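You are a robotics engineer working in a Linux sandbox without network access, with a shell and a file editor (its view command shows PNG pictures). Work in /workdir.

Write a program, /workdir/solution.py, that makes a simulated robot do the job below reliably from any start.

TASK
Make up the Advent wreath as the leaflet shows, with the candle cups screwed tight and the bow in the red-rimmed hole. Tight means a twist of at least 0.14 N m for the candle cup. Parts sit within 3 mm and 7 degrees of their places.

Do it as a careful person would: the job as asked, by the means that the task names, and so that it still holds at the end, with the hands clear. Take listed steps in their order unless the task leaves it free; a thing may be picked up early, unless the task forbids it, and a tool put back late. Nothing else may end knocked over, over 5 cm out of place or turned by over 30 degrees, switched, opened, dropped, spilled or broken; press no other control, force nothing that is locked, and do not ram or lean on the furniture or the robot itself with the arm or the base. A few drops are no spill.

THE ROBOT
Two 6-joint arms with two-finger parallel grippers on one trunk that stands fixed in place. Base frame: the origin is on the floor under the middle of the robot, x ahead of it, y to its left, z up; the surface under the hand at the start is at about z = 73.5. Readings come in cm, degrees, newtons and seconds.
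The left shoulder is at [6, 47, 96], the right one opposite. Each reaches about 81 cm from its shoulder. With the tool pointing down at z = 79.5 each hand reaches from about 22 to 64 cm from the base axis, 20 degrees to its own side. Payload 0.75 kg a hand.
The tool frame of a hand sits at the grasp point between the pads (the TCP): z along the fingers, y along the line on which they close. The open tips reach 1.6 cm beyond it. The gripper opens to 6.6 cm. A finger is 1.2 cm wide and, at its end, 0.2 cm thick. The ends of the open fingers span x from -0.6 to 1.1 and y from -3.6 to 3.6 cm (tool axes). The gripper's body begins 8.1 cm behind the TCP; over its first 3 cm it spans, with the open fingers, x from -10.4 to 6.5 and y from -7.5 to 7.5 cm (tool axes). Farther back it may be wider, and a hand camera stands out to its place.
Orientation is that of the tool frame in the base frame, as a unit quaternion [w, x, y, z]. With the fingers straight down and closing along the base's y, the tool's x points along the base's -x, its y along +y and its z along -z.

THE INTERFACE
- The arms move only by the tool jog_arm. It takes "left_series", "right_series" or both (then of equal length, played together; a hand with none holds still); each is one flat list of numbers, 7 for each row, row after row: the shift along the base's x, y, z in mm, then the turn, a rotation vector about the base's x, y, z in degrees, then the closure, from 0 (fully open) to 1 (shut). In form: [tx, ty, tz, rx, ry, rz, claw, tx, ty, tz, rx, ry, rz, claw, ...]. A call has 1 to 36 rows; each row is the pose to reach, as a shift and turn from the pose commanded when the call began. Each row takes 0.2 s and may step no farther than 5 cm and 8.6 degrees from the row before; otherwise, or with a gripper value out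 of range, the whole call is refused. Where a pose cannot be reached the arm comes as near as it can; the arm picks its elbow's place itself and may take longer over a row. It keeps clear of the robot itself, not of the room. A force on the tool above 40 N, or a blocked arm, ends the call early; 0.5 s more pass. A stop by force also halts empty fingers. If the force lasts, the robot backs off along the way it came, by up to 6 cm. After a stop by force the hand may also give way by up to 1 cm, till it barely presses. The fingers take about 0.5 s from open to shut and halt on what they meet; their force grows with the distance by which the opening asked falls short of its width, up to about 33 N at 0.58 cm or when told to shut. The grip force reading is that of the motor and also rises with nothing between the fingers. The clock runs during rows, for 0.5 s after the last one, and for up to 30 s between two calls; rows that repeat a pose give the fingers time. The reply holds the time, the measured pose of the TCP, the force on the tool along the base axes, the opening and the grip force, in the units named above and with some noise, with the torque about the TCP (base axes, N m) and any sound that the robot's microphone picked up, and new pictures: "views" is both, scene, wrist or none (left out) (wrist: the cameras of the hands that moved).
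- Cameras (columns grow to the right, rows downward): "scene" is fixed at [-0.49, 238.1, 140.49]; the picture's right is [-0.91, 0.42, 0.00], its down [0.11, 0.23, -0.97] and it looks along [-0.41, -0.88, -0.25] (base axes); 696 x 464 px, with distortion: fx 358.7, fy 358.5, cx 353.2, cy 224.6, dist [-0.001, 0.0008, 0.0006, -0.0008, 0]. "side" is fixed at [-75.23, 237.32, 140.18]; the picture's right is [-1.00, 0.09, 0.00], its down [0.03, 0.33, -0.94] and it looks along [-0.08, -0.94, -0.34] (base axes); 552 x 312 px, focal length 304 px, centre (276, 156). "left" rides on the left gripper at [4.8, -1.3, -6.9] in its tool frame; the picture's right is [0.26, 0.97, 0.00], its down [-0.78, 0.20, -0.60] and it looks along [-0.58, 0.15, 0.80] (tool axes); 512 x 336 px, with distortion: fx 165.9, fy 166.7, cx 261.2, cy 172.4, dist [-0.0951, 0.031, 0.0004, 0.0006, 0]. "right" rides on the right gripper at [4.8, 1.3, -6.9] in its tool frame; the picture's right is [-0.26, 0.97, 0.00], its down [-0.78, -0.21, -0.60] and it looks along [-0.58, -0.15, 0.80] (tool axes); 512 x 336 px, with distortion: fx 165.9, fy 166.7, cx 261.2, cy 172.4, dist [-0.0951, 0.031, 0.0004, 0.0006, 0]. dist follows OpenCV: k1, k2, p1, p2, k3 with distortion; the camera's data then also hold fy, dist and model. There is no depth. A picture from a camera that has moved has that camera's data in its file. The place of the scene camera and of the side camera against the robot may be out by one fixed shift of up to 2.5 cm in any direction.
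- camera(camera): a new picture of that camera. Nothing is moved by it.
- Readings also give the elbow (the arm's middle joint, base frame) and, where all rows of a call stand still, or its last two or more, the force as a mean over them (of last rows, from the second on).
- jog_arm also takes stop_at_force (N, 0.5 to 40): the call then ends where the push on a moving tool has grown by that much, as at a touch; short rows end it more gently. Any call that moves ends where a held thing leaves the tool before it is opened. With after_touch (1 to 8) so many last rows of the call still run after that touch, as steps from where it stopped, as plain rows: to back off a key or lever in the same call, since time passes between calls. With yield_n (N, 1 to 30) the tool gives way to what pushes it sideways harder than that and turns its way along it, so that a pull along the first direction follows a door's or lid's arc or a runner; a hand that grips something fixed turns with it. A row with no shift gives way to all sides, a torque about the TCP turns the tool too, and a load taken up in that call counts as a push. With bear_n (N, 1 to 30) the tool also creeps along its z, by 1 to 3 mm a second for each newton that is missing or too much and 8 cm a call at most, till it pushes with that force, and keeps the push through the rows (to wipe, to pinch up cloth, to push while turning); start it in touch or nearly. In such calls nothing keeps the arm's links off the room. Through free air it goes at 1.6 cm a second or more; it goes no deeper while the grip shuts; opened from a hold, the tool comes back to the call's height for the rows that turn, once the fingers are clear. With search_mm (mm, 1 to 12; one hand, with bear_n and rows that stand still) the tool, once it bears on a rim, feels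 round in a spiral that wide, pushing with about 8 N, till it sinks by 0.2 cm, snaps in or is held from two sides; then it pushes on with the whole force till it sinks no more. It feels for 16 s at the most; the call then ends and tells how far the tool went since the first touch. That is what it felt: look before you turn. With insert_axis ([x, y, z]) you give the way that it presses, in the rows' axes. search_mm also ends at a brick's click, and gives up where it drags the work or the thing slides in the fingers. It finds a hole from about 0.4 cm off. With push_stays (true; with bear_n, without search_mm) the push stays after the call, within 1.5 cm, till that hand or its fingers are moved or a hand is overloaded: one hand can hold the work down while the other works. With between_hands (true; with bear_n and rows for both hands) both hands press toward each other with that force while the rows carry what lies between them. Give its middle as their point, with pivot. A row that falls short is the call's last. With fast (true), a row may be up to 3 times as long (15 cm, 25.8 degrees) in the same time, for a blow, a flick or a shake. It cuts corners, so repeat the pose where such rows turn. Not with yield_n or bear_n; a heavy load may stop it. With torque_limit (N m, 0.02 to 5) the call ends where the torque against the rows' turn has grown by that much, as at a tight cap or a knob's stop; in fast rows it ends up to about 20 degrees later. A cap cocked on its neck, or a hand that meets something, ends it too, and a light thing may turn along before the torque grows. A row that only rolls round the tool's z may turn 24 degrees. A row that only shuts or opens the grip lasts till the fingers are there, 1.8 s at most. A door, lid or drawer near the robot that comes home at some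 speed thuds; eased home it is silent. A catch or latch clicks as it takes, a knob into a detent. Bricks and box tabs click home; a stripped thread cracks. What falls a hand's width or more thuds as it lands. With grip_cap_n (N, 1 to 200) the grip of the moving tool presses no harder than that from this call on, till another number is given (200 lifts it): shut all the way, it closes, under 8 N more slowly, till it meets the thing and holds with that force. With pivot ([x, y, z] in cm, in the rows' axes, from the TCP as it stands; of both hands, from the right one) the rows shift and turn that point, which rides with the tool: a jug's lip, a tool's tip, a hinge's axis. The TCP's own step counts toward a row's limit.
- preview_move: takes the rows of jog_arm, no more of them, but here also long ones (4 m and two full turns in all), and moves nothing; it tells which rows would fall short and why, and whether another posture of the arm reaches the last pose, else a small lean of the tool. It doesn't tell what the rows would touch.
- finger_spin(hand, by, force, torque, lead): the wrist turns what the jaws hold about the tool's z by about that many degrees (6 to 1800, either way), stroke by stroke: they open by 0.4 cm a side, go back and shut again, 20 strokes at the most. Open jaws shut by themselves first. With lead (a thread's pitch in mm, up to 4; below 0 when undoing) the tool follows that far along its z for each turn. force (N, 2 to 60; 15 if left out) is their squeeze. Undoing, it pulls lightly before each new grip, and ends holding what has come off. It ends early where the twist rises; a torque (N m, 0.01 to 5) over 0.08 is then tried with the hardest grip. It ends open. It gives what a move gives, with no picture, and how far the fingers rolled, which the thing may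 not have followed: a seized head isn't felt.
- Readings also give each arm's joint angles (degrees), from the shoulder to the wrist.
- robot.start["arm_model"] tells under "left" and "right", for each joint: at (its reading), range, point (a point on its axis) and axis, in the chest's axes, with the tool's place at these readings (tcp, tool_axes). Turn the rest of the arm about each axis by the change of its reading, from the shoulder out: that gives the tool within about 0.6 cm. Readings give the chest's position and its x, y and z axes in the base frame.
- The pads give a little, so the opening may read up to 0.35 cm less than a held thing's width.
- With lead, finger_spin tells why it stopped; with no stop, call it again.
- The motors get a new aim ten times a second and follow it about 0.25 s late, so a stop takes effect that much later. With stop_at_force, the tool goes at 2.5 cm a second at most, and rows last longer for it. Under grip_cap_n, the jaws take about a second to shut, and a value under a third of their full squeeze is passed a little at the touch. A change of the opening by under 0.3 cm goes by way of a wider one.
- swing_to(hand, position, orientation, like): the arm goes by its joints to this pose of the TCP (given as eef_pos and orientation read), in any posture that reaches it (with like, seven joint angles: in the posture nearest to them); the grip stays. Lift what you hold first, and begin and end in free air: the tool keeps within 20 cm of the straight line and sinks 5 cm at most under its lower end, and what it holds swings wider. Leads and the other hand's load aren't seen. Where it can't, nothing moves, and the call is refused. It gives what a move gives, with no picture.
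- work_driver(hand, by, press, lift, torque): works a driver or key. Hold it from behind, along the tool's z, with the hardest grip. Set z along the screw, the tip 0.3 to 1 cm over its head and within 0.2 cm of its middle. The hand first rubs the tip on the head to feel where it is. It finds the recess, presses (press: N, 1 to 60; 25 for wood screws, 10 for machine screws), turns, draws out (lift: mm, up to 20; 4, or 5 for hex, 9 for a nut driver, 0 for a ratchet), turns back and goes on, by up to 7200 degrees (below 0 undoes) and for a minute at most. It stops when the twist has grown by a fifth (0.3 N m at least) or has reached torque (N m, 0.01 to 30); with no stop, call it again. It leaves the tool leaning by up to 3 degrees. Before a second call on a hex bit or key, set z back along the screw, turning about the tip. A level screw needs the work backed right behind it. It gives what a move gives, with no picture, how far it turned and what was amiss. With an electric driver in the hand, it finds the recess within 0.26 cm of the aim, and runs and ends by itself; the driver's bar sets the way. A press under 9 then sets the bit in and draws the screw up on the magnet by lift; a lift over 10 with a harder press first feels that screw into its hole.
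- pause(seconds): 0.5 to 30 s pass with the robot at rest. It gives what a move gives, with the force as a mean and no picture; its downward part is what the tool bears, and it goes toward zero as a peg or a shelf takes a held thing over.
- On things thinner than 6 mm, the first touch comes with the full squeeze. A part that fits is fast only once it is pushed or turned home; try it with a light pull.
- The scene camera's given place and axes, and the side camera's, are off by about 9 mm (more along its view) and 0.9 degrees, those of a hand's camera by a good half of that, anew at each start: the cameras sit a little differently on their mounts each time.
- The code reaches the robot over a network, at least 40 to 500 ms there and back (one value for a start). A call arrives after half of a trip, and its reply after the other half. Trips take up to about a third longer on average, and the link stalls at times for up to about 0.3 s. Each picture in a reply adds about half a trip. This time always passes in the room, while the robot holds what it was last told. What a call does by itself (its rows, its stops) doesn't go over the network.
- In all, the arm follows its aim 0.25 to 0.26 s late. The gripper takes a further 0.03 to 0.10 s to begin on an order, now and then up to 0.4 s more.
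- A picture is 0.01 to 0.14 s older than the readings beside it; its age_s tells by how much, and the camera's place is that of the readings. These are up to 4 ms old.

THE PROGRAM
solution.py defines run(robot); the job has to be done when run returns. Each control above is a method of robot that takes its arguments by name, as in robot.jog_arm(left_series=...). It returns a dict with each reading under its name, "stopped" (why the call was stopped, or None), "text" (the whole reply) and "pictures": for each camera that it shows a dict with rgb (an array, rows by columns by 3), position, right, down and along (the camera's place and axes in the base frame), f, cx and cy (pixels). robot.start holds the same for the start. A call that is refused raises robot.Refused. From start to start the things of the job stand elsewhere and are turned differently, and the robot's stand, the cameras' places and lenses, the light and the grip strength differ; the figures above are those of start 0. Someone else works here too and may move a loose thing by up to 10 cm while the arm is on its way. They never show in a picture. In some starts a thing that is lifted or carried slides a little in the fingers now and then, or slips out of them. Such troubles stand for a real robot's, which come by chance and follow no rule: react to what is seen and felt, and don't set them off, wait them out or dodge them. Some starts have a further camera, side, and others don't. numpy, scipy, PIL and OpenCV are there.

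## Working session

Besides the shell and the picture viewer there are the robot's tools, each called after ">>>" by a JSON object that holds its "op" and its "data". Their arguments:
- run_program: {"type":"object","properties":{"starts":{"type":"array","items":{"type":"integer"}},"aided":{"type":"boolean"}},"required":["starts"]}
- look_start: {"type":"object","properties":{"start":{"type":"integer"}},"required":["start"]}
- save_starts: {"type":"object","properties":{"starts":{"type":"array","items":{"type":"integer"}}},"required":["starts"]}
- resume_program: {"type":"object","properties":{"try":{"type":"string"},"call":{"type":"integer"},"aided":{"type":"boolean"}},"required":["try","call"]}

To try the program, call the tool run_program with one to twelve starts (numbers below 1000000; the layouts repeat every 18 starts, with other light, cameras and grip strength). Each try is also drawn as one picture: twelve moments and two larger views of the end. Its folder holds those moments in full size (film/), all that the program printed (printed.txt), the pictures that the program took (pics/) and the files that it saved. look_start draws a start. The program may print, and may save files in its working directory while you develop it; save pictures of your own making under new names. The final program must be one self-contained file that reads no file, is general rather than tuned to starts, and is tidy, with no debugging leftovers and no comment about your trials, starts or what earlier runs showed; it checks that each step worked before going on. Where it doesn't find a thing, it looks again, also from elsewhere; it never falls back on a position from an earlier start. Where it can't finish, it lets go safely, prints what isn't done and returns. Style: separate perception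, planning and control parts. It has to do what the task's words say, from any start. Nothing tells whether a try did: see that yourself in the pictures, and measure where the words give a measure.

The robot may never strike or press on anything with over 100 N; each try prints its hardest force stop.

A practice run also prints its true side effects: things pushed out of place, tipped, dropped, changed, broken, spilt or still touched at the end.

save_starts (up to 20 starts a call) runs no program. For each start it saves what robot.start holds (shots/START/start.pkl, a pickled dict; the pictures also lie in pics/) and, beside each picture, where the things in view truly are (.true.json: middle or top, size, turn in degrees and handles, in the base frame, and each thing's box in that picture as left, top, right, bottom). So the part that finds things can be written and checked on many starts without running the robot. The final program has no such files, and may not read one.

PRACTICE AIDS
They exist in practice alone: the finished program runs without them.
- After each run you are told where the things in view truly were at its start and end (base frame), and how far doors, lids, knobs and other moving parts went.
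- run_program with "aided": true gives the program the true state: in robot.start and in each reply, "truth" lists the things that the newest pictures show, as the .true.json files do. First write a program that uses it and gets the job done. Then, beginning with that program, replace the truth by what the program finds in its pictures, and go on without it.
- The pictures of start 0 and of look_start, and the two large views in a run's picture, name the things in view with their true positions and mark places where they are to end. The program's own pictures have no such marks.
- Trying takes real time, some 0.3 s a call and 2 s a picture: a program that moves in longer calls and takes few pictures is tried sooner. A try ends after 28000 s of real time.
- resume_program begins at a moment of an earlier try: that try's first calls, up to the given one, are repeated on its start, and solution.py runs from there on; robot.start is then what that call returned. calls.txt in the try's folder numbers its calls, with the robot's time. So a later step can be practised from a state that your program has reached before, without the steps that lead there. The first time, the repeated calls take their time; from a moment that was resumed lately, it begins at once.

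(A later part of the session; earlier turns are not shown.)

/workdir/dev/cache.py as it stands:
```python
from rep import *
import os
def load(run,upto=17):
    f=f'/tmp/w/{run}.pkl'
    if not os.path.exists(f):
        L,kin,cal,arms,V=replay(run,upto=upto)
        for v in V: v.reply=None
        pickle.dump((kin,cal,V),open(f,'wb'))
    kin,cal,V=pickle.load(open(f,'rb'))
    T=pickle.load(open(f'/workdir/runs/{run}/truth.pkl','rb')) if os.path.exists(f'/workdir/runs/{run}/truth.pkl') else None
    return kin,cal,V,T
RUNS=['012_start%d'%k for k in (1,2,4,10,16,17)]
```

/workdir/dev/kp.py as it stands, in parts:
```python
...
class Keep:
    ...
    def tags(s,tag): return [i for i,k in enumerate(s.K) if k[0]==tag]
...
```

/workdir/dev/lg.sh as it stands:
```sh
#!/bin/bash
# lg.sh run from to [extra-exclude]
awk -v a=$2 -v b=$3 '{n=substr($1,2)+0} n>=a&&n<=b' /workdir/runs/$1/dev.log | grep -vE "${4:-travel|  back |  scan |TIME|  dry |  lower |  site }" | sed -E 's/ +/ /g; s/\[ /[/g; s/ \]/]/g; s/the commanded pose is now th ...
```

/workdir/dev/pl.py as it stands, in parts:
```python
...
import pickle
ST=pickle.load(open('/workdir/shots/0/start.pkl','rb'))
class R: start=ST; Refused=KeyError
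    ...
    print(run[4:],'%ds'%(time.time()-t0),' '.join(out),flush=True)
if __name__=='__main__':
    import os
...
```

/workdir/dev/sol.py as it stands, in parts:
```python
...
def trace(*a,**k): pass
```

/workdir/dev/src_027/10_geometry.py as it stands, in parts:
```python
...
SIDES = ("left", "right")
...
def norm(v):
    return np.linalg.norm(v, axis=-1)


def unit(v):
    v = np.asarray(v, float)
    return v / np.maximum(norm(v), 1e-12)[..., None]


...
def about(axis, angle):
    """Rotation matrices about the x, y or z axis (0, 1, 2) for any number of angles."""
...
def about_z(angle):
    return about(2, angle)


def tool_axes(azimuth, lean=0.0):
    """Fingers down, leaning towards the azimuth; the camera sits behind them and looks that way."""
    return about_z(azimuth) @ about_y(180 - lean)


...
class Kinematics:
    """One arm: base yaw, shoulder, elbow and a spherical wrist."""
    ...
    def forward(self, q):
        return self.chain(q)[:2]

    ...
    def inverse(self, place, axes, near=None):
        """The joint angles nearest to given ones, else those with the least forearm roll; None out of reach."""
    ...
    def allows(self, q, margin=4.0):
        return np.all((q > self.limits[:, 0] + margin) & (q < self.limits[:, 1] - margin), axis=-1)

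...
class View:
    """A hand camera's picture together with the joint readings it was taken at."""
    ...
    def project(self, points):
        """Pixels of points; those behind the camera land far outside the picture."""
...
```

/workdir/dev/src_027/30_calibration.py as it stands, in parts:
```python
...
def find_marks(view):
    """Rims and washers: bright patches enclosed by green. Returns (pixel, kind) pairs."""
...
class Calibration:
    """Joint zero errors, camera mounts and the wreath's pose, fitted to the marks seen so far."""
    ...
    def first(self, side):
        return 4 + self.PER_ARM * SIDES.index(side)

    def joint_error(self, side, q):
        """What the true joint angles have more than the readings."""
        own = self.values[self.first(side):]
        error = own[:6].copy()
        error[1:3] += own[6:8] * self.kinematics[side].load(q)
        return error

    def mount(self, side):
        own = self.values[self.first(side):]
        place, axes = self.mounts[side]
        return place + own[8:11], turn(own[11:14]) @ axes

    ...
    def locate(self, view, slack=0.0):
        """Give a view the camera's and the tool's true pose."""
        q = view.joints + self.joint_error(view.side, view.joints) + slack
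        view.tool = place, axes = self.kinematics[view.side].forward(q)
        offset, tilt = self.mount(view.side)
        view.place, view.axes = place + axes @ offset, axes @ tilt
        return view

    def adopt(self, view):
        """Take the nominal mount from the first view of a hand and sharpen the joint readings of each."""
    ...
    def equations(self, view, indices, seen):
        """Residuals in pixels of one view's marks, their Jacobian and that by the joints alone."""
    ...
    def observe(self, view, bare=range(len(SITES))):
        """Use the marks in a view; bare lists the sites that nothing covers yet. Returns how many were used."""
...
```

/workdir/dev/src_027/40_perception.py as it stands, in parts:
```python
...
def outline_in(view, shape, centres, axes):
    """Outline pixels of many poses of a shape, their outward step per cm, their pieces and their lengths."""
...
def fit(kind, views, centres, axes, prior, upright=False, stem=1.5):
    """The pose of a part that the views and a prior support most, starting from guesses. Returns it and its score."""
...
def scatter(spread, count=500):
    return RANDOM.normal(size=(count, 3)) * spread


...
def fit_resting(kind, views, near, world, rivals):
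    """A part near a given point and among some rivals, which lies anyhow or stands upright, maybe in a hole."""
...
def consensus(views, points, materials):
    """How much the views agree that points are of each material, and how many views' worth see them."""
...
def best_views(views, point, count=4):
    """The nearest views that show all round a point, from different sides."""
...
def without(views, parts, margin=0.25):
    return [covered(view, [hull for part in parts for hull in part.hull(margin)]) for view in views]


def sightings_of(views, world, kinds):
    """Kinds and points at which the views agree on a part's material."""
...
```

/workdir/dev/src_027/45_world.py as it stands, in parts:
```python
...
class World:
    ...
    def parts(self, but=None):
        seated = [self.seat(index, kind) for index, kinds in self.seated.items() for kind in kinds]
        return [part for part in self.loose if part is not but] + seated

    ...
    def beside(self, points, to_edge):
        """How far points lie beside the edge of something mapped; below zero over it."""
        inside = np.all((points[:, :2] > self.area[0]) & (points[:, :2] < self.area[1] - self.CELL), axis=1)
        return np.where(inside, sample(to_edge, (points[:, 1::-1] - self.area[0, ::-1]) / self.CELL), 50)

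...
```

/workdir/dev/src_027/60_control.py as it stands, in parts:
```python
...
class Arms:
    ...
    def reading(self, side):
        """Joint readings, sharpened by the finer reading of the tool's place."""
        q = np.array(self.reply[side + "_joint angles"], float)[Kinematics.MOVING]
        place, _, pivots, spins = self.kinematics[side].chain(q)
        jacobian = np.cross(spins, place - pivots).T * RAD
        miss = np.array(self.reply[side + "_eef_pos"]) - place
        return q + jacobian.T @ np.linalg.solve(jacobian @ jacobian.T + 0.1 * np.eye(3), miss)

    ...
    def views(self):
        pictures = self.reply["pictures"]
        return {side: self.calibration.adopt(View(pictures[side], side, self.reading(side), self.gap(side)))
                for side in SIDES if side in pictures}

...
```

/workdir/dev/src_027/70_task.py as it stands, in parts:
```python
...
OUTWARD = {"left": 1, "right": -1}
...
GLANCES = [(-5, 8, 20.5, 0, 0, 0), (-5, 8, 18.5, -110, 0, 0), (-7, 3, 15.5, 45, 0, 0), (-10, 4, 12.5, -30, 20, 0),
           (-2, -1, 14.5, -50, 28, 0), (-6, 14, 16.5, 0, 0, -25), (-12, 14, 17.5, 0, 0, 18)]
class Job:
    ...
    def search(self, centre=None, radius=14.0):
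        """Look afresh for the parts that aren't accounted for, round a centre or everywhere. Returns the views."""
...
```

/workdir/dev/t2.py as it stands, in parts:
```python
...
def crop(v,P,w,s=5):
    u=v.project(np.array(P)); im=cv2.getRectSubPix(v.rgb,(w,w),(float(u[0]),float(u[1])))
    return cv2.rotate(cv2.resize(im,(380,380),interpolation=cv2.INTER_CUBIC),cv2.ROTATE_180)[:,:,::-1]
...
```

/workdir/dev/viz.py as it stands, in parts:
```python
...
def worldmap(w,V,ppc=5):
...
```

View /tmp/w/lo.png

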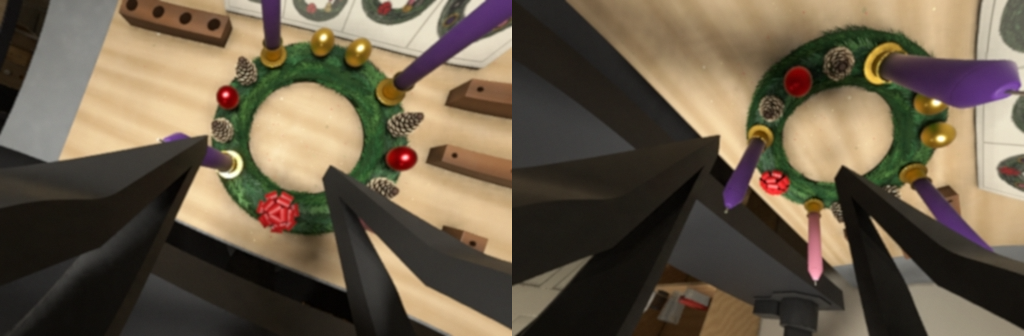

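```bash
cd /workdir/dev; W=200 bash lg.sh 027_start52 400 450 'travel|turned|back|dry|scan'; echo; W=200 bash lg.sh 027_start53 250 275 'travel|turned|back|dry|scan'
```

```text
[400] crept 0.29 24 0.15 
[405] crept 0.33 25 0.15 
[409] confirm [-0.18 -0.08 0.39] 0.89 None None #28
[409] STEP 1 cup 
[409] TIME 1722 1266 cpu 138 
[413] inspect cup [52.84 34.71 75.01] [0.93 0.1 -0.48] 128 0.67 #29
[413] TROUBLE Trouble('the part is out of reach') 
[414] STEP 1 cup 
[414] TIME 1736 1287 cpu 143 
[422] inspect cup [52.31 35.21 75.7] [-0.53 0.49 0.69] 0 0.17 #30
[422] TROUBLE Trouble('the cup is no longer there') 
[427] recheck purple [0.06 -0.15 -0.06] 0.80 0.75 
[427] search [52.84 34.71 75.01] 4 Counter() #31
[427] STEP 1 cup 
[427] TIME 1768 1343 cpu 152 
[429] inspect cup [51.7 34.83 75.39] [-0.26 -0.62 -0.77] 128 0.67 #32
[429] TROUBLE Trouble('the part is out of reach') 
[430] STEP 1 cup 
[430] TIME 1778 1359 cpu 155 
[436] inspect cup [52.22 34.72 75.76] [0.52 -0.1 0.37] 121 0.50 #33
[436] TROUBLE Trouble('the part is out of reach') 
[437] STEP 1 cup 
[437] TIME 1799 1387 cpu 161 
[440] inspect cup [52.13 35.42 76.42] [-0.09 0.7 0.65] 35 0.79 #34
[440] move left 0.40 0.15 [0.12 0. 0.75] [0. 0. -1.] None 
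[441] pregrasp [0.32 0.51 -0.17] 0.84 #35
[443] at [-0.02 -0.04 0.01] [-7.8 -0.1 3.8] 
[444] gap 2.58 27.00 

[250] crept 0.29 28 0.09 
[254] confirm [0.03 -0.1 0.25] 0.89 None None #14
[254] STEP 12 cup 
[254] TIME 1325 782 cpu 110 
[256] inspect cup [27.95 25.18 76.81] [-0.09 -0.01 0.01] 0 0.99 #15
[256] move left 2.00 0.15 [0.04 0. 0.76] [-0.31 0. -0.95] None 
[258] pregrasp [-0.06 -0. 0.04] -0.59 #16
[258] TROUBLE Trouble('the cup has moved') 
[259] STEP 12 cup 
[259] TIME 1337 802 cpu 112 
[262] inspect cup [28.59 23.45 75.45] [0.64 -1.73 -1.36] 0 -0.47 #17
[262] TROUBLE Trouble('the cup is no longer there') 
[267] search [27.95 25.18 76.81] 4 Counter() #18
[267] STEP 12 cup 
[267] TIME 1355 831 cpu 115 
[270] inspect cup [32.79 40.02 76.68] [-0.07 0.09 -0.11] 0 0.93 #19
[270] move left 2.00 0.15 [0.04 0. 0.76] [-0.31 0. -0.95] None 
[271] pregrasp [0. -0.1 0.08] 0.92 #20
[273] at [-0. 0.01 0.01] [0.4 -0.4 3.5] 
[274] gap 2.58 27.70 
```

```bash
cd /workdir/dev; export OMP_NUM_THREADS=1; cat viz.py | head -50; cat > ins.py <<'E'
import sys
from kp import *
run=sys.argv[1]; K=Keep(run); rows=[]
for i in map(int,sys.argv[2:]):
    V,found,part,rivals=K[i]; T=[]
    for v in V[:4]:
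        c=v.project(found.centre); s=5
        M=np.float32([[s,0,150-s*c[0]],[0,s,125-s*c[1]]]); im=cv2.warpAffine(v.rgb,M,(300,250),flags=cv2.INTER_CUBIC)
        px,_,_,ln,_=outline_in(v,found.shape,found.centre[None],found.axis[None])
        for p in px[0][ln[0]>0]: cv2.circle(im,tuple(int(x) for x in M@[*p,1]),1,(0,255,255),-1)
        T.append(im)
    T+=[T[0]*0]*(4-len(T)); rows.append(np.hstack(T))
cv2.imwrite('/tmp/w/ins.png',np.vstack(rows)[...,::-1])
E
python3 ins.py 027_start52 10 12 33 34; grep -E "survey|search|TROUBLE|STEP . cone|STEP .. cone|inspect cone" ../runs/027_start44/dev.log | cut -c1-160
```

```text
from cache import *
import time
KIND={'pine cone pick':'cone','red bauble pick':'red','gold bauble pick':'gold','bow pick':'bow','candle cup':'cup','purple candle':'purple','pink candle':'pink'}
KIT={'cup':4,'bow':1,'cone':4,'gold':2,'red':2,'purple':3,'pink':1}
def crop(v,c,half=4.5,size=190,parts=(),m=None):
    p=v.project(c); k=norm(v.project(c+0.1*basis(unit(c-v.place))[0])-p)*10; s=size/(2*half*k)
    M=np.array([[s,0,size/2-s*p[0]],[0,s,size/2-s*p[1]]])
    src=v.rgb[:,:,::-1] if m is None else cv2.cvtColor(v.maps[m],cv2.COLOR_GRAY2BGR)
    im=cv2.warpAffine(np.ascontiguousarray(src),M,(size,size),flags=cv2.INTER_CUBIC)
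    if hasattr(v,'clear'):
        cl=cv2.warpAffine(v.clear,M,(size,size)); im[cl==0]=im[cl==0]*0.6+np.array([50,0,0])
    for part in parts:
        px,out,pc,ln,hh=outline_in(v,part.shape,part.centre[None],part.axis[None])
        for q in px[0][ln[0]>0]:
            q=M@[*q,1]; cv2.circle(im,tuple(np.int32(np.clip(q,-999,999)*4)),3,(255,255,0),-1,cv2.LINE_AA,2)
    return im
def loaded(run):
    kin,cal,V,T=load(run)
    b={s:board_chroma([v for v in V if v.side==s and v.i<=17],cal.values[:3]-3*UP) for s in SIDES}
    return kin,cal,[prepared(v,b[v.side]) for v in V],T
def worldmap(w,V,ppc=5):
    xs=np.arange(w.area[1,0],w.area[0,0],-1/ppc); ys=np.arange(w.area[1,1],w.area[0,1],-1/ppc)
    P=np.stack(np.broadcast_arrays(xs[:,None],ys[None],w.board+2),-1); acc=0;ww=1e-9
    for v in V:
        px=v.project(P); d=P-v.place; k=sample(v.clear,px)*(-d[...,2]/norm(d))**12/norm(d)**2
        acc=acc+sample(v.rgb,px)*k[...,None]; ww=ww+k
    im=np.uint8(acc/ww[...,None])[:,:,::-1].copy(); F=P.reshape(-1,3)
    def con(m,col): cv2.drawContours(im,cv2.findContours(np.uint8(m.reshape(P.shape[:2])),cv2.RETR_LIST,1)[0],-1,col,1)
    con(w.slab_distance(F,w.to_rack,w.board+2.5)<0.05,(0,0,255)); con(w.slab_distance(F,w.to_board,99)<0.05,(255,0,0)); con(w.fixed_distance(F)<0,(0,255,0))
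    to=lambda p:(int((w.area[1,1]-p[1])*ppc),int((w.area[1,0]-p[0])*ppc))
    for p in w.parts():
        cv2.line(im,to(p.centre),to(p.foot),(255,255,0),1); cv2.putText(im,'%s%d'%(p.kind[:2],p.tilt),to(p.centre+[2,2,0]),0,0.35,(0,0,0),1)
    return im
def tcentre(p): return p.foot+p.axis*(p.shape.middle+p.shape.top)/2
def compare(w,T):
    used=set()
    for t in T:
        k=KIND.get(t['name']); 
        if k is None: continue
        c=[(norm(tcentre(p)-t['centre']),i) for i,p in enumerate(w.loose) if p.kind==k]
        d,i=min(c) if c else (99,None)
        if d>2.5: print('   MISSING',k,t['centre'],t['tilt'])
        else:
            used.add(i); p=w.loose[i]
            if abs(p.tilt-t['tilt'])>14: print('   TILT',k,t['centre'],t['tilt'],round(p.tilt),round(p.quality,2))
    print('   extra',[(p.kind,p.centre,round(p.quality,2)) for i,p in enumerate(w.loose) if i not in used],'minq',round(min(p.quality for p in w.loose),2))
[46] survey0 38 Counter({'cone': 2}) #0
[74] search None 21 Counter({'cone': 2}) #1
[74] survey 59 Counter({'cone': 2}) #2
[499] STEP 9 cone 
[503]   inspect cone [ 37.72 -31.73  75.72] [0.04 0.03 0.18] 98 0.62 #41
[528] STEP 11 cone 
[533]   inspect cone [ 39.92 -37.89  75.73] [ 0.15  0.09 -0.22] 97 0.55 #48
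[553] STEP 4 cone 
[579] search None 19 Counter({'cone': 2}) #53
[579]   TROUBLE Trouble('no cone to be found') 
[579] STEP 4 cone 
[606] search None 21 Counter() #54
[608]   inspect cone [ 38.06 -46.52  74.94] [-0.03  0.07  0.17] 86 0.61 #55
[648] STEP 2 cone 
[657]   inspect cone [ 63.64 -30.07  75.57] [-0.04  0.1   0.02] 98 0.59 #68
[678] STEP 2 cone 
[681]   inspect cone [41.27  0.32 75.79] [-0.15  0.24 -0.14] 94 0.70 #71
[928] STEP 11 cone 
[936]   inspect cone [ 36.09 -11.    78.48] [-0.11  0.09 -0.23] 0 0.51 #121
```

View /tmp/w/ins.png

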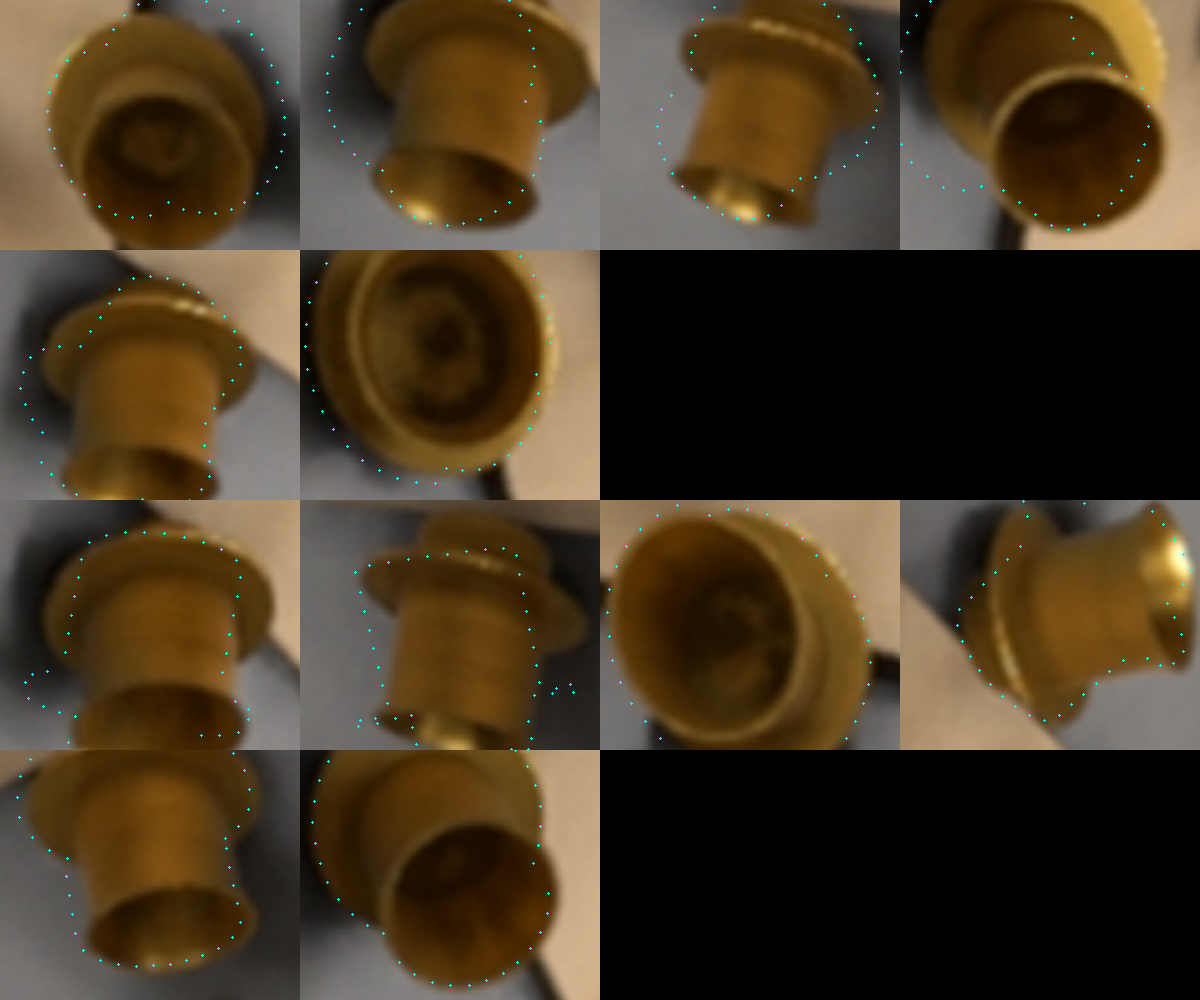

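```bash
cd /workdir/dev; export OMP_NUM_THREADS=1; cat > x1.py <<'E'
from kp import *
K=Keep('027_start52'); V,W=K[K.tags('survey')[0]]
for i in (10,12,29,30,32,33,34):
    V,found,part,rivals=K[i]
    out=[]
    for _ in range(3):
        p,s=fit('cup',V,found.centre+scatter(0.7,700),unit(scatter(1,700)),lambda c,a:0*c[:,0]); out.append((round(s,1),p.centre.round(1),round(p.tilt),round(p.quality,2)))
    print(i,len(V),round(found.tilt),round(found.quality,2),max(out,key=lambda o:o[0]),[o[0] for o in out],W.beside(found.centre[None],W.to_board))
K=Keep('027_start44')
V,W=K[2]; cv2.imwrite('/tmp/w/a.png',worldmap(W,V,6))
T=[]
for c in ([38.06,-46.5,74.94],[63.64,-30.07,75.57],[37.72,-31.73,75.72]):
    c=np.array(c); near=best_views(V,c,5); p=fit_resting('cone',near,c,W,[q for q in W.parts() if norm(q.centre-c)>1]); print(c,len(near),p.centre,p.tilt,p.quality,consensus(V,c[None],['cone']))
    T.append(np.hstack([crop(v,c,size=150,parts=[p]) for v in near]+[crop(v,c,size=150,m=2) for v in near]))
print(K.K[2][2])
for k,pt in sightings_of(without(V,W.parts()),W,collections.Counter(cone=2)): print(k,pt)
cv2.imwrite('/tmp/w/b.png',np.vstack(T))
E
python3 x1.py
```

```text
10 4 0 0.29 (np.float64(16.0), array([52.1, 35.2, 76.3]), 25, np.float64(0.52)) [np.float64(15.9), np.float64(16.0), np.float64(15.8)] [0.36]
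12 2 128 0.64 (np.float64(14.0), array([52. , 35.4, 76.4]), 39, np.float64(0.68)) [np.float64(12.3), np.float64(12.5), np.float64(14.0)] [-0.36]
29 2 128 0.67 (np.float64(15.3), array([52.5, 35.4, 76. ]), 30, np.float64(0.77)) [np.float64(15.3), np.float64(12.9), np.float64(14.9)] [-0.17]
30 4 0 0.17 (np.float64(10.1), array([51.8, 35.2, 76.1]), 37, np.float64(0.32)) [np.float64(8.8), np.float64(10.1), np.float64(8.9)] [0.31]
32 2 128 0.67 (np.float64(15.4), array([52. , 35.6, 76.3]), 39, np.float64(0.75)) [np.float64(12.6), np.float64(15.3), np.float64(15.4)] [0.05]
33 4 121 0.5 (np.float64(16.6), array([52. , 35.5, 76.5]), 31, np.float64(0.56)) [np.float64(16.6), np.float64(16.5), np.float64(14.2)] [-0.33]
34 2 35 0.79 (np.float64(14.1), array([52.1, 35.4, 76.4]), 35, np.float64(0.78)) [np.float64(13.9), np.float64(14.0), np.float64(14.1)] [0.5]
[ 38.06 -46.5   74.94] 5 [ 38.19 -46.46  74.73] 85.7335356648874 0.40462020863945913 (array([[0.45]]), array([9.03]))
[ 63.64 -30.07  75.57] 5 [ 63.56 -30.05  75.48] 100.11884958018206 0.34807623162193296 (array([[0.8]]), array([11.51]))
[ 37.72 -31.73  75.72] 5 [ 37.68 -31.74  75.69] 99.37446269194066 0.43183319425928285 (array([[0.74]]), array([13.14]))
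{'left': array([0.23, 0.08], dtype=float32), 'right': array([0.16, 0.09], dtype=float32)}
cone [ 64.   -30.    75.11]
cone [ 54.   -40.    76.31]
cone [ 34.   -25.5   76.31]
cone [ 44.5  -40.    76.31]
cone [ 54.   -20.5   76.31]
cone [ 44.5  -20.5   76.31]
cone [ 54.   -27.    76.31]
cone [ 54.   -33.    76.31]
cone [ 44.5  -33.    76.31]
```

View /tmp/w/b.png

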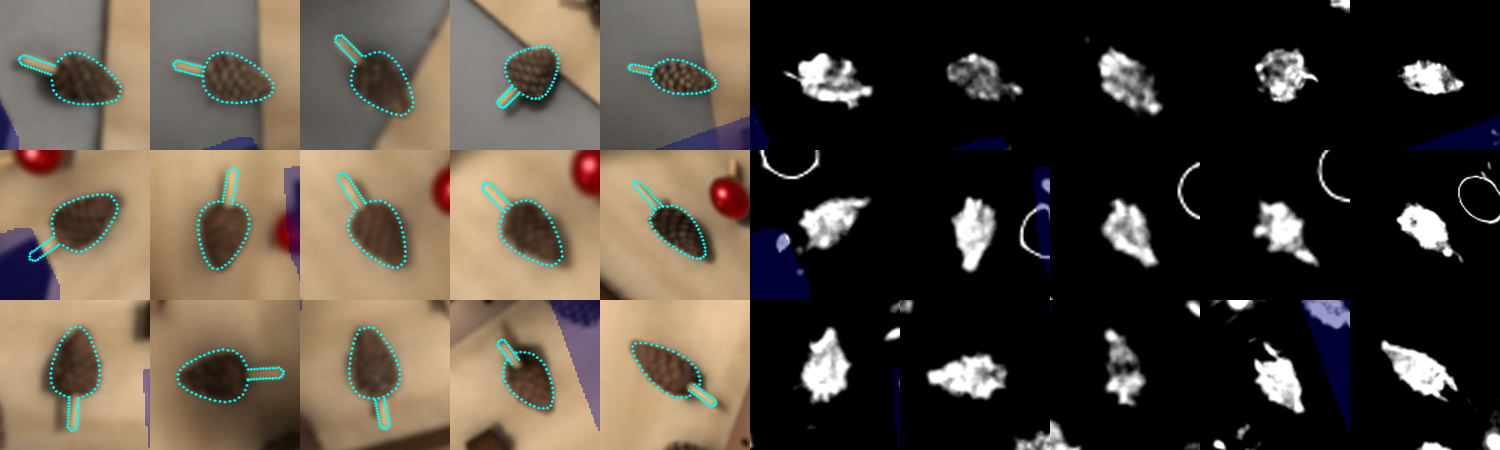

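```bash
cd /workdir/dev; export OMP_NUM_THREADS=1; cat > x2.py <<'E'
import glob,re,numpy as np,sys
for d in sorted(glob.glob('../runs/02[67]_start*')):
    L=open(d+'/dev.log').read().split('\n'); out={}; kind=None
    for l in L:
        if ' inspect ' in l: kind=l.split()[2]; q=float(l.split()[-2])
        if ' move ' in l: side=l.split()[2][0]
        if 'pregrasp' in l:
            v=np.array(re.search(r'pregrasp \[(.*?)\]',l).group(1).split(),float); out.setdefault((side,'cup' if kind=='cup' else 'cand' if kind in('purple','pink') else 'pick'),[]).append((np.linalg.norm(v),q))
    print(d[-11:],' '.join('%s-%s:%s q%.2f'%(*k,','.join('%d'%round(10*x) for x,_ in v),np.median([q for _,q in v])) for k,v in sorted(out.items())))
E
python3 x2.py
```

```text
026_start29 l-cand:4,1,1,1 q0.86 l-cup:0,1,1,1,2 q0.94 l-pick:1,1 q0.77 r-cup:0 q0.96 r-pick:1,0,1,1,1,1,0,1,1,1 q0.79
026_start31 l-cand:2,2,2,1 q0.73 l-cup:1,1,1,1,1 q0.93 l-pick:2,1 q0.77 r-cup:1 q0.94 r-pick:0,1,1,1,1,0,0,0,1 q0.77
026_start32 l-cand:4,2,1,1 q0.83 l-cup:0,0,2,1,0 q0.95 l-pick:1,1,1 q0.79 r-cup:1 q0.94 r-pick:2,1,1,0,1,1,1,0,2,1,2,0 q0.77
026_start33 l-cand:1,1,1,1 q0.93 l-cup:1,1,0,0 q0.96 l-pick:0,1 q0.77 r-cup:1 q0.90 r-pick:1,2,0,2,0,2,2,1,1 q0.81
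026_start34 l-cand:5,3,2,2 q0.82 l-cup:2,2,0,0,1 q0.90 l-pick:1,1 q0.70 r-cand:1 q0.87 r-cup:1,1,2 q0.93 r-pick:1,1,1,1,0,1,0,1,0,0,1 q0.68
026_start35 l-cand:2,0,0,1 q0.88 l-cup:0,1,1,1,1 q0.94 l-pick:1,1,0,0 q0.77 r-cup:1,0 q0.97 r-pick:2,2,1,0,1,1,1,1,1,1 q0.71
026_start36 l-cand:2,5,2,2 q0.83 l-cup:1,1,2,1,1,1 q0.92 l-pick:1,2 q0.79 r-cand:2,1,1 q0.86 r-cup:1,1 q0.91 r-pick:1,1,0,0,1,1,3,1,1 q0.77
026_start38 l-cand:5,5,3,2 q0.74 l-cup:1,1,2,3,2,1 q0.84 l-pick:4,1,1,1,1 q0.66 r-cup:1,1,1,1 q0.90 r-pick:1,2,1,0,1,1,1,1,1,1,1 q0.78
026_start39 l-cand:3,0,1,0 q0.89 l-cup:1,1,2,1,0 q0.95 l-pick:1,1,1,0,1 q0.78 r-cup:0,1 q0.97 r-pick:1,0,1,0,0,0,0,1,1,0 q0.76
026_start43 l-cand:3,6,4,3 q0.88 l-cup:1,3,1,1 q0.91 l-pick:2,1,2 q0.73 r-cup:1,0 q0.95 r-pick:1,1,1,2,0,1,0,0,1,1 q0.79
026_start45 l-cand:3,2,4,2 q0.81 l-cup:0,1,1,0,1 q0.88 l-pick:1 q0.73 r-cup:1,1 q0.91 r-pick:0,4,2,1,1,2,2,6,1,0 q0.69
026_start46 l-cand:1,0,2,0 q0.88 l-cup:0,1,1,1,1,1,1,1,1 q0.96 l-pick:0,1,1,1 q0.79 r-cup:0,1 q0.83 r-pick:1,2,2,3,3,1,0,1,2,2 q0.77
027_start37 l-cand:2,4,1,3 q0.86 l-cup:1,1,1,2 q0.90 l-pick:2,1,0,1,1,1 q0.78 r-cup:0 q0.99 r-pick:2,1,0,1,0,1,7,1,0 q0.71
027_start40 l-cand:3,3,3,4 q0.91 l-cup:0,0,2,2 q0.94 l-pick:0,2,1,1,1 q0.71 r-cup:1 q0.98 r-pick:2,0,1,1,1,1,0,2,2,1,1 q0.71
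027_start41 l-cand:4,2,2,2 q0.89 l-cup:1,1,1,0 q0.93 l-pick:0,0,1 q0.74 r-cup:1 q0.95 r-pick:1,1,1,2,1,1,1,1,0 q0.77
027_start42 l-cand:1,0,2,1 q0.90 l-cup:2,1,1,0 q0.94 l-pick:1,0,0,0 q0.81 r-cup:1 q0.94 r-pick:0,1,1,1,1,0,1,1,1,1,1 q0.78
027_start44 l-cand:1,1,1,1 q0.94 l-cup:1,0,1,1 q0.95 l-pick:1 q0.70 r-cup:1 q0.90 r-pick:1,0,1,1,0,1,1,1,1 q0.64
027_start47 l-cand:3,3,2,2 q0.86 l-cup:2,1,1,0,3 q0.93 l-pick:1,1,1 q0.76 r-cup:0 q0.97 r-pick:1,1,1,1,1,0,2,2,0,1 q0.80
027_start48 l-cand:1,2,2,3 q0.90 l-cup:1,0,1,1 q0.95 l-pick:1,0,0,0 q0.81 r-cup:1 q0.94 r-pick:2,1,0,1,1,1,0,0,1,0,1 q0.79
027_start49 l-cand:2,1,1,2 q0.84 l-cup:1,1,1,0 q0.87 l-pick:0,2,0 q0.69 r-cup:1 q0.98 r-pick:0,1,1,1,1,1,0,1,0 q0.81
027_start50 l-cand:2,3,3,2 q0.86 l-cup:0,1,1,1 q0.93 l-pick:1,1,0 q0.72 r-cup:1 q0.97 r-pick:1,1,1,1,1,1,0,2,1,0,1 q0.82
027_start51 l-cand:2,1,2,1 q0.91 l-cup:2,1,1,1 q0.95 l-pick:0,1 q0.80 r-cup:1 q0.91 r-pick:0,1,0,2,0,2,0,1,2 q0.76
027_start52 l-cand:9,3,5,4 q0.91 l-cup:6,7,5,6 q0.83 l-pick:5,5 q0.50 r-cand:2 q0.83 r-cup:2,1,2 q0.93 r-pick:0,2,2,1,2,0,1,1,1 q0.70
027_start53 l-cand:2,2,2,1 q0.89 l-cup:1,0,1,1,1 q0.99 l-pick:1,1,1 q0.78 r-cup:1 q0.92 r-pick:2,1,1,1,1,1,1,0,0,1,1 q0.75
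```

```bash
cd /workdir/dev; export OMP_NUM_THREADS=1; cat cache.py | head -30; cat > x3.py <<'E'
import sys,pickle
from kp import *
ST=pickle.load(open('/workdir/shots/0/start.pkl','rb'))
kin={s:Kinematics(ST,s) for s in SIDES}
def nominal():
    c=Calibration(kin,73.5)
    for s in SIDES:
        q=np.array(ST[s+'_joint angles'],float)[Kinematics.MOVING]; c.adopt(View(ST['pictures'][s],s,q,6.6))
    return c.mounts
M=nominal()
def replay(run,verbose=True,n=16):
    K=Keep(run); V,W=K[K.tags('survey0')[0]]
    cal=Calibration(kin,73.5); cal.mounts=M; used=[]
    for v in V[:n]:
        if v.gap>6 and len(used)>1: break
        cal.locate(v); used.append((v.side[0],cal.observe(v),len(find_marks(v))))
    res=[]
    for s in cal.sightings:
        r,_,bj=cal.equations(*s); res.append((s[0].side[0],round(float(np.sqrt(np.mean(r**2))),1)))
    print(run,' '.join('%s%d/%d'%u for u in used),'|',' '.join('%s%.1f'%r for r in res))
    if verbose: print(cal.values[:4],'\n',cal.values[4:18],'\n',cal.values[18:],'\n',np.sqrt(np.diag(np.linalg.inv(cal.information)))[4:18])
    return cal,V,W
if __name__=='__main__':
    for r in sys.argv[1:]: replay(r,len(sys.argv)<4)
E
python3 x3.py 027_start52 026_start34; python3 x3.py $(ls ../runs | grep -E '^02[67]')
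```

```text
from rep import *
import os
def load(run,upto=17):
    f=f'/tmp/w/{run}.pkl'
    if not os.path.exists(f):
        L,kin,cal,arms,V=replay(run,upto=upto)
        for v in V: v.reply=None
        pickle.dump((kin,cal,V),open(f,'wb'))
    kin,cal,V=pickle.load(open(f,'rb'))
    T=pickle.load(open(f'/workdir/runs/{run}/truth.pkl','rb')) if os.path.exists(f'/workdir/runs/{run}/truth.pkl') else None
    return kin,cal,V,T
RUNS=['012_start%d'%k for k in (1,2,4,10,16,17)]
027_start52 l11/11 r9/10 l7/7 l8/8 l8/8 l0/3 r10/10 r9/9 r7/7 r7/8 r7/8 r8/8 r2/2 | l1.1 r0.4 l0.2 l1.0 l0.2 r0.3 r0.2 r0.4 r0.2 r0.5 r0.3 r0.6
[ 40.81 -10.07  77.6   -0.86] 
 [-0.13  0.5  -0.42  1.86 -0.1   0.09 -0.03 -0.04  0.02  0.52 -0.22  0.53 -0.92 -0.05] 
 [-3.32 -1.53  0.82  8.    1.6  -1.    0.06  0.   -0.16 -0.22 -0.49 -0.56  0.05 -0.05] 
 [0.22 0.68 0.8  0.21 0.33 0.57 0.06 0.19 0.14 0.21 0.23 0.23 0.23 0.48]
026_start34 l10/10 r8/8 l7/7 l7/7 l7/7 l8/8 l4/4 r10/10 r7/7 r7/7 r7/8 r7/7 r8/8 r2/2 | l0.5 r0.6 l0.4 l0.7 l1.0 l0.3 l0.7 r0.2 r0.4 r0.4 r0.4 r0.8 r0.5 r1.1
[ 40.76 -10.11  77.66  -0.7 ] 
 [-0.21 -0.35  0.25  1.67 -0.11 -0.8  -0.04  0.03 -0.15 -0.09 -0.22 -0.35 -0.59  0.06] 
 [-3.23 -1.83  1.07  7.92  1.49 -0.99  0.09 -0.02 -0.39 -0.33  0.34 -0.21  0.23 -0.04] 
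 [0.15 0.54 0.68 0.15 0.24 0.52 0.05 0.18 0.08 0.08 0.09 0.15 0.15 0.48]
026_start29 l10/10 r10/10 l11/11 l8/8 l6/6 l7/7 l8/8 l7/8 l4/7 r11/11 r9/9 r7/7 r7/8 r7/8 r8/8 r3/3 | l0.5 r0.2 l0.4 l0.1 l0.4 l0.6 l0.3 l0.2 l0.1 r0.2 r0.1 r0.2 r0.2 r0.2 r0.2 r0.2
026_start31 l8/9 r8/8 l11/11 l8/8 l8/8 l7/7 l6/6 l7/8 l4/4 r9/9 r9/10 r6/6 r7/8 r8/9 r8/8 r3/3 | l0.1 r0.2 l0.1 l0.2 l0.3 l0.3 l0.2 l0.2 l0.5 r0.1 r0.2 r0.1 r0.3 r0.1 r0.2 r0.2
026_start32 l10/10 r8/8 l10/10 l8/8 l7/7 l7/7 l8/8 l8/8 l3/3 r11/11 r10/10 r8/8 r7/9 r8/8 r7/8 r3/3 | l0.2 r0.6 l0.1 l0.2 l0.1 l0.3 l0.4 l0.2 l0.1 r0.3 r0.2 r0.6 r0.7 r0.4 r0.2 r0.2
026_start33 l10/10 r8/9 l9/9 l9/9 l7/7 l7/7 l6/6 l8/8 l2/2 r11/11 r9/9 r7/7 r7/8 r9/9 r8/8 r3/3 | l0.2 r1.0 l0.2 l0.1 l0.3 l0.4 l0.1 l0.2 l0.1 r0.3 r0.1 r0.2 r0.8 r0.3 r0.7 r0.6
026_start34 l10/10 r8/8 l7/7 l7/7 l7/7 l8/8 l4/4 r10/10 r7/7 r7/7 r7/8 r7/7 r8/8 r2/2 | l0.5 r0.6 l0.4 l0.7 l1.0 l0.3 l0.7 r0.2 r0.4 r0.4 r0.4 r0.8 r0.5 r1.1
026_start35 l9/9 r9/9 l10/10 l7/7 l7/7 l7/7 l7/7 l7/8 l4/4 r10/10 r9/9 r0/5 r7/8 r8/9 r8/8 r3/3 | l0.2 r0.3 l0.3 l0.1 l0.3 l0.4 l0.3 l0.1 l0.3 r0.1 r0.2 r0.4 r0.3 r0.6 r0.6
026_start36 l9/9 r10/10 l11/11 l9/9 l6/6 l7/8 l8/8 l7/8 l4/5 r9/10 r9/9 r8/8 r8/9 r7/7 r9/9 r3/3 | l0.2 r0.6 l0.6 l0.2 l0.2 l0.8 l0.5 l0.7 l0.4 r0.2 r0.1 r0.3 r0.6 r0.5 r0.2 r0.1
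026_start38 l0/4 r8/8 l8/8 l9/9 l6/6 l7/7 l6/6 l8/8 l2/2 r11/11 r9/11 r9/9 r8/9 r8/10 r10/10 r3/3 | r0.9 l0.9 l0.5 l0.9 l1.3 l0.5 l0.4 l0.4 r0.4 r0.3 r0.4 r0.8 r0.8 r0.3 r0.3
026_start39 l10/10 r7/8 l10/10 l7/7 l8/8 l7/7 l7/7 l9/9 l4/4 r9/9 r8/8 r7/7 r7/8 r7/8 r8/8 r3/3 | l0.3 r0.3 l0.3 l0.1 l0.4 l0.4 l0.3 l0.1 l0.1 r0.1 r0.2 r0.2 r0.2 r0.3 r0.2 r0.2
026_start43 l0/9 r9/9 l11/11 l9/9 l7/7 l7/7 l8/8 l9/9 l4/7 r11/11 r9/9 r7/7 r7/7 r7/7 r8/8 r3/3 | r0.2 l0.3 l0.4 l0.2 l0.6 l0.7 l0.3 l0.4 r0.4 r0.2 r0.4 r0.4 r0.4 r0.3 r0.6
026_start45 l10/10 r10/10 l11/11 l7/7 l8/8 l7/7 l8/8 l9/9 l4/4 r11/11 r9/9 r6/6 r7/8 r9/10 r8/8 r4/4 | l0.4 r0.7 l0.3 l0.5 l0.3 l0.7 l0.7 l0.3 l0.3 r0.5 r0.4 r0.6 r0.8 r0.4 r0.3 r0.4
026_start46 l10/10 r9/9 l11/11 l7/7 l7/7 l7/7 l6/6 l8/8 l3/3 r10/10 r9/9 r7/7 r7/8 r9/9 r9/9 r2/2 | l0.2 r0.7 l0.2 l0.3 l0.2 l0.3 l0.3 l0.2 l0.6 r0.3 r0.2 r0.3 r0.8 r0.3 r0.3 r0.4
027_start37 l0/9 r10/10 l9/9 l9/9 l8/8 l7/7 l8/8 l8/8 l4/4 r10/10 r9/9 r8/8 r7/8 r8/9 r9/9 r4/4 | r0.2 l0.5 l0.2 l0.4 l0.8 l0.5 l0.4 l0.2 r0.2 r0.3 r0.1 r0.4 r0.3 r0.1 r0.5
027_start40 l11/11 r9/9 l11/11 l9/9 l7/7 l7/7 l6/6 l10/10 l3/3 r11/11 r8/8 r7/7 r7/8 r8/8 r9/9 r4/4 | l0.4 r0.6 l0.2 l0.2 l0.1 l0.7 l0.5 l0.4 l0.2 r0.5 r0.3 r0.4 r0.8 r0.4 r0.3 r0.2
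027_start41 l0/7 r9/9 l9/9 l8/8 l7/7 l7/7 l6/6 l7/8 l2/2 r10/10 r8/8 r7/7 r7/8 r7/7 r8/8 r2/2 | r0.3 l0.1 l0.2 l0.2 l0.4 l0.1 l0.4 l0.2 r0.3 r0.3 r0.2 r0.4 r0.1 r0.4 r0.2
027_start42 l10/11 r7/7 l11/11 l8/8 l6/6 l7/7 l7/7 l9/9 l3/3 r9/9 r9/11 r6/6 r8/8 r8/10 r8/8 r3/3 | l0.1 r0.5 l0.2 l0.1 l0.3 l0.3 l0.2 l0.1 l0.2 r0.1 r0.2 r0.2 r0.5 r0.1 r0.3 r0.2
027_start44 l10/10 r9/9 l11/11 l7/7 l7/7 l7/7 l7/7 l7/8 l3/3 r10/10 r7/7 r7/7 r6/7 r5/5 r6/7 r2/2 | l0.1 r0.2 l0.1 l0.1 l0.4 l0.1 l0.2 l0.3 l0.2 r0.3 r0.1 r0.3 r0.3 r0.1 r0.1 r0.5
027_start47 l10/10 r9/9 l11/11 l8/8 l7/7 l7/7 l6/6 l8/8 l3/3 r11/11 r8/8 r6/6 r7/8 r8/9 r8/8 r3/3 | l0.6 r0.1 l0.4 l0.2 l0.4 l0.7 l0.2 l0.3 l0.3 r0.1 r0.1 r0.3 r0.1 r0.4 r0.3 r0.1
027_start48 l10/10 r10/10 l10/10 l8/8 l6/6 l6/6 l6/7 l9/9 l2/2 r10/10 r9/10 r7/7 r7/8 r7/8 r8/8 r2/2 | l0.1 r0.2 l0.1 l0.3 l0.2 l0.2 l0.2 l0.2 l0.4 r0.1 r0.2 r0.1 r0.5 r0.2 r0.4 r0.5
027_start49 l11/11 r8/8 l10/10 l7/7 l8/9 l6/8 l6/6 l8/9 l3/3 r10/10 r9/9 r7/7 r7/8 r8/9 r9/9 r3/3 | l0.1 r0.2 l0.2 l0.2 l0.5 l0.3 l0.2 l0.3 l0.2 r0.1 r0.2 r0.2 r0.2 r0.4 r0.2 r0.2
027_start50 l0/8 r9/9 l10/10 l8/8 l6/6 l7/7 l7/7 l8/8 l3/3 r10/10 r9/9 r7/7 r8/8 r7/7 r8/8 r2/2 | r0.4 l0.2 l0.2 l0.3 l0.3 l0.5 l0.2 l0.2 r0.2 r0.2 r0.6 r0.6 r0.2 r0.2 r0.2
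027_start51 l11/11 r6/7 l10/10 l9/9 l8/8 l8/8 l8/8 l9/9 l4/4 r11/11 r7/7 r7/7 r7/7 r6/6 r7/8 r3/3 | l0.1 r0.8 l0.2 l0.2 l0.3 l0.4 l0.2 l0.2 l0.1 r0.4 r0.2 r0.2 r0.7 r0.4 r0.5 r0.5
027_start52 l11/11 r9/10 l7/7 l8/8 l8/8 l0/3 r10/10 r9/9 r7/7 r7/8 r7/8 r8/8 r2/2 | l1.1 r0.4 l0.2 l1.0 l0.2 r0.3 r0.2 r0.4 r0.2 r0.5 r0.3 r0.6
027_start53 l11/11 r0/4 l10/10 l9/9 l8/8 l9/9 l8/9 l10/11 l4/4 r10/10 r8/8 r6/6 r7/8 r7/8 r8/8 r2/2 | l0.2 l0.4 l0.2 l0.3 l0.5 l0.2 l0.4 l0.1 r0.4 r0.1 r0.3 r0.7 r0.1 r0.7 r0.6
```

```bash
cd /workdir/dev; export OMP_NUM_THREADS=1; cat > x4.py <<'E'
from x3 import *
for yc in (-10,-5,0,5):
  for side,out in OUTWARD.items():
    e=[]
    for x,y,z,az,lean,roll in GLANCES:
        q=kin[side].inverse(np.array([41.1,yc,77.45])+[x,out*y,z],about_z(out*az)@about(0,out*roll)@tool_axes(0,lean))
        e.append('--' if q is None else '%d/%d%s'%(q[2],q[4],'' if kin[side].allows(q) else '!'))
    print(yc,side,e)
# predicted spread of the camera's place at work poses
def spread(cal,side,pts):
    C=np.linalg.inv(cal.information); f=cal.first(side); out=[]
    for p in pts:
        q=kin[side].inverse(np.array(p,float),tool_axes(0,20)); v0=cal.values.copy()
        def g():
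            pl,ax=kin[side].forward(q+cal.joint_error(side,q)); o,t=cal.mount(side); return pl+ax@o+(ax@t)[:,2]*15
        b=g(); J=np.zeros((3,len(v0)))
        for i in range(f,f+14):
            cal.values=v0.copy(); cal.values[i]+=1e-3; J[:,i]=(g()-b)/1e-3
        cal.values=v0; out.append(round(10*np.sqrt(np.trace(J@C@J.T)),1))
    return out
for r in ('027_start52','026_start34','026_start38','027_start49','027_start37'):
    cal,V,W=replay(r,False); print('   ',spread(cal,'left',[(38,W.centre[1]+8,85),(50,30,85),(30,35,85)]),spread(cal,'right',[(38,W.centre[1],85),(55,-35,85),(30,-35,85)]))
E
python3 x4.py | cut -c1-150
```

```text
-10 left ['--', '--', '--', '62/62', '36/63', '86/53', '49/105']
-10 right ['88/78', '91/74', '88/71', '114/40', '100/35', '117/53', '105/82']
-5 left ['47/94', '51/90', '37/93', '79/54', '61/51', '96/51', '69/96']
-5 right ['78/81', '81/78', '76/76', '104/44', '89/39', '112/51', '95/86']
0 left ['65/86', '68/83', '61/82', '93/48', '77/44', '105/51', '83/90']
0 right ['65/86', '68/83', '61/82', '93/48', '77/44', '105/51', '83/90']
5 left ['78/81', '81/78', '76/76', '104/44', '89/39', '112/51', '95/86']
5 right ['47/94', '51/90', '37/93', '79/54', '61/51', '96/51', '69/96']
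027_start52 l11/11 r9/10 l7/7 l8/8 l8/8 l0/3 r10/10 r9/9 r7/7 r7/8 r7/8 r8/8 r2/2 | l1.1 r0.4 l0.2 l1.0 l0.2 r0.3 r0.2 r0.4 r0.2 r0.5 r0.3 r0.6
    [np.float64(2.8), np.float64(3.1), np.float64(4.2)] [np.float64(2.5), np.float64(2.6), np.float64(2.5)]
026_start34 l10/10 r8/8 l7/7 l7/7 l7/7 l8/8 l4/4 r10/10 r7/7 r7/7 r7/8 r7/7 r8/8 r2/2 | l0.5 r0.6 l0.4 l0.7 l1.0 l0.3 l0.7 r0.2 r0.4 r0.4 r0.4 r0.8 r0
    [np.float64(2.1), np.float64(2.6), np.float64(3.3)] [np.float64(2.2), np.float64(2.2), np.float64(2.3)]
026_start38 l0/4 r8/8 l8/8 l9/9 l6/6 l7/7 l6/6 l8/8 l2/2 r11/11 r9/11 r9/9 r8/9 r8/10 r10/10 r3/3 | r0.9 l0.9 l0.5 l0.9 l1.3 l0.5 l0.4 l0.4 r0.4 r0.3 
    [np.float64(2.3), np.float64(2.4), np.float64(2.8)] [np.float64(2.3), np.float64(2.3), np.float64(2.6)]
027_start49 l11/11 r8/8 l10/10 l7/7 l8/9 l6/8 l6/6 l8/9 l3/3 r10/10 r9/9 r7/7 r7/8 r8/9 r9/9 r3/3 | l0.1 r0.2 l0.2 l0.2 l0.5 l0.3 l0.2 l0.3 l0.2 r0.1 
    [np.float64(2.2), np.float64(2.3), np.float64(2.8)] [np.float64(2.3), np.float64(2.3), np.float64(2.7)]
027_start37 l0/9 r10/10 l9/9 l9/9 l8/8 l7/7 l8/8 l8/8 l4/4 r10/10 r9/9 r8/8 r7/8 r8/9 r9/9 r4/4 | r0.2 l0.5 l0.2 l0.4 l0.8 l0.5 l0.4 l0.2 r0.2 r0.3 r0
    [np.float64(2.1), np.float64(2.2), np.float64(2.6)] [np.float64(2.2), np.float64(2.2), np.float64(2.7)]
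```

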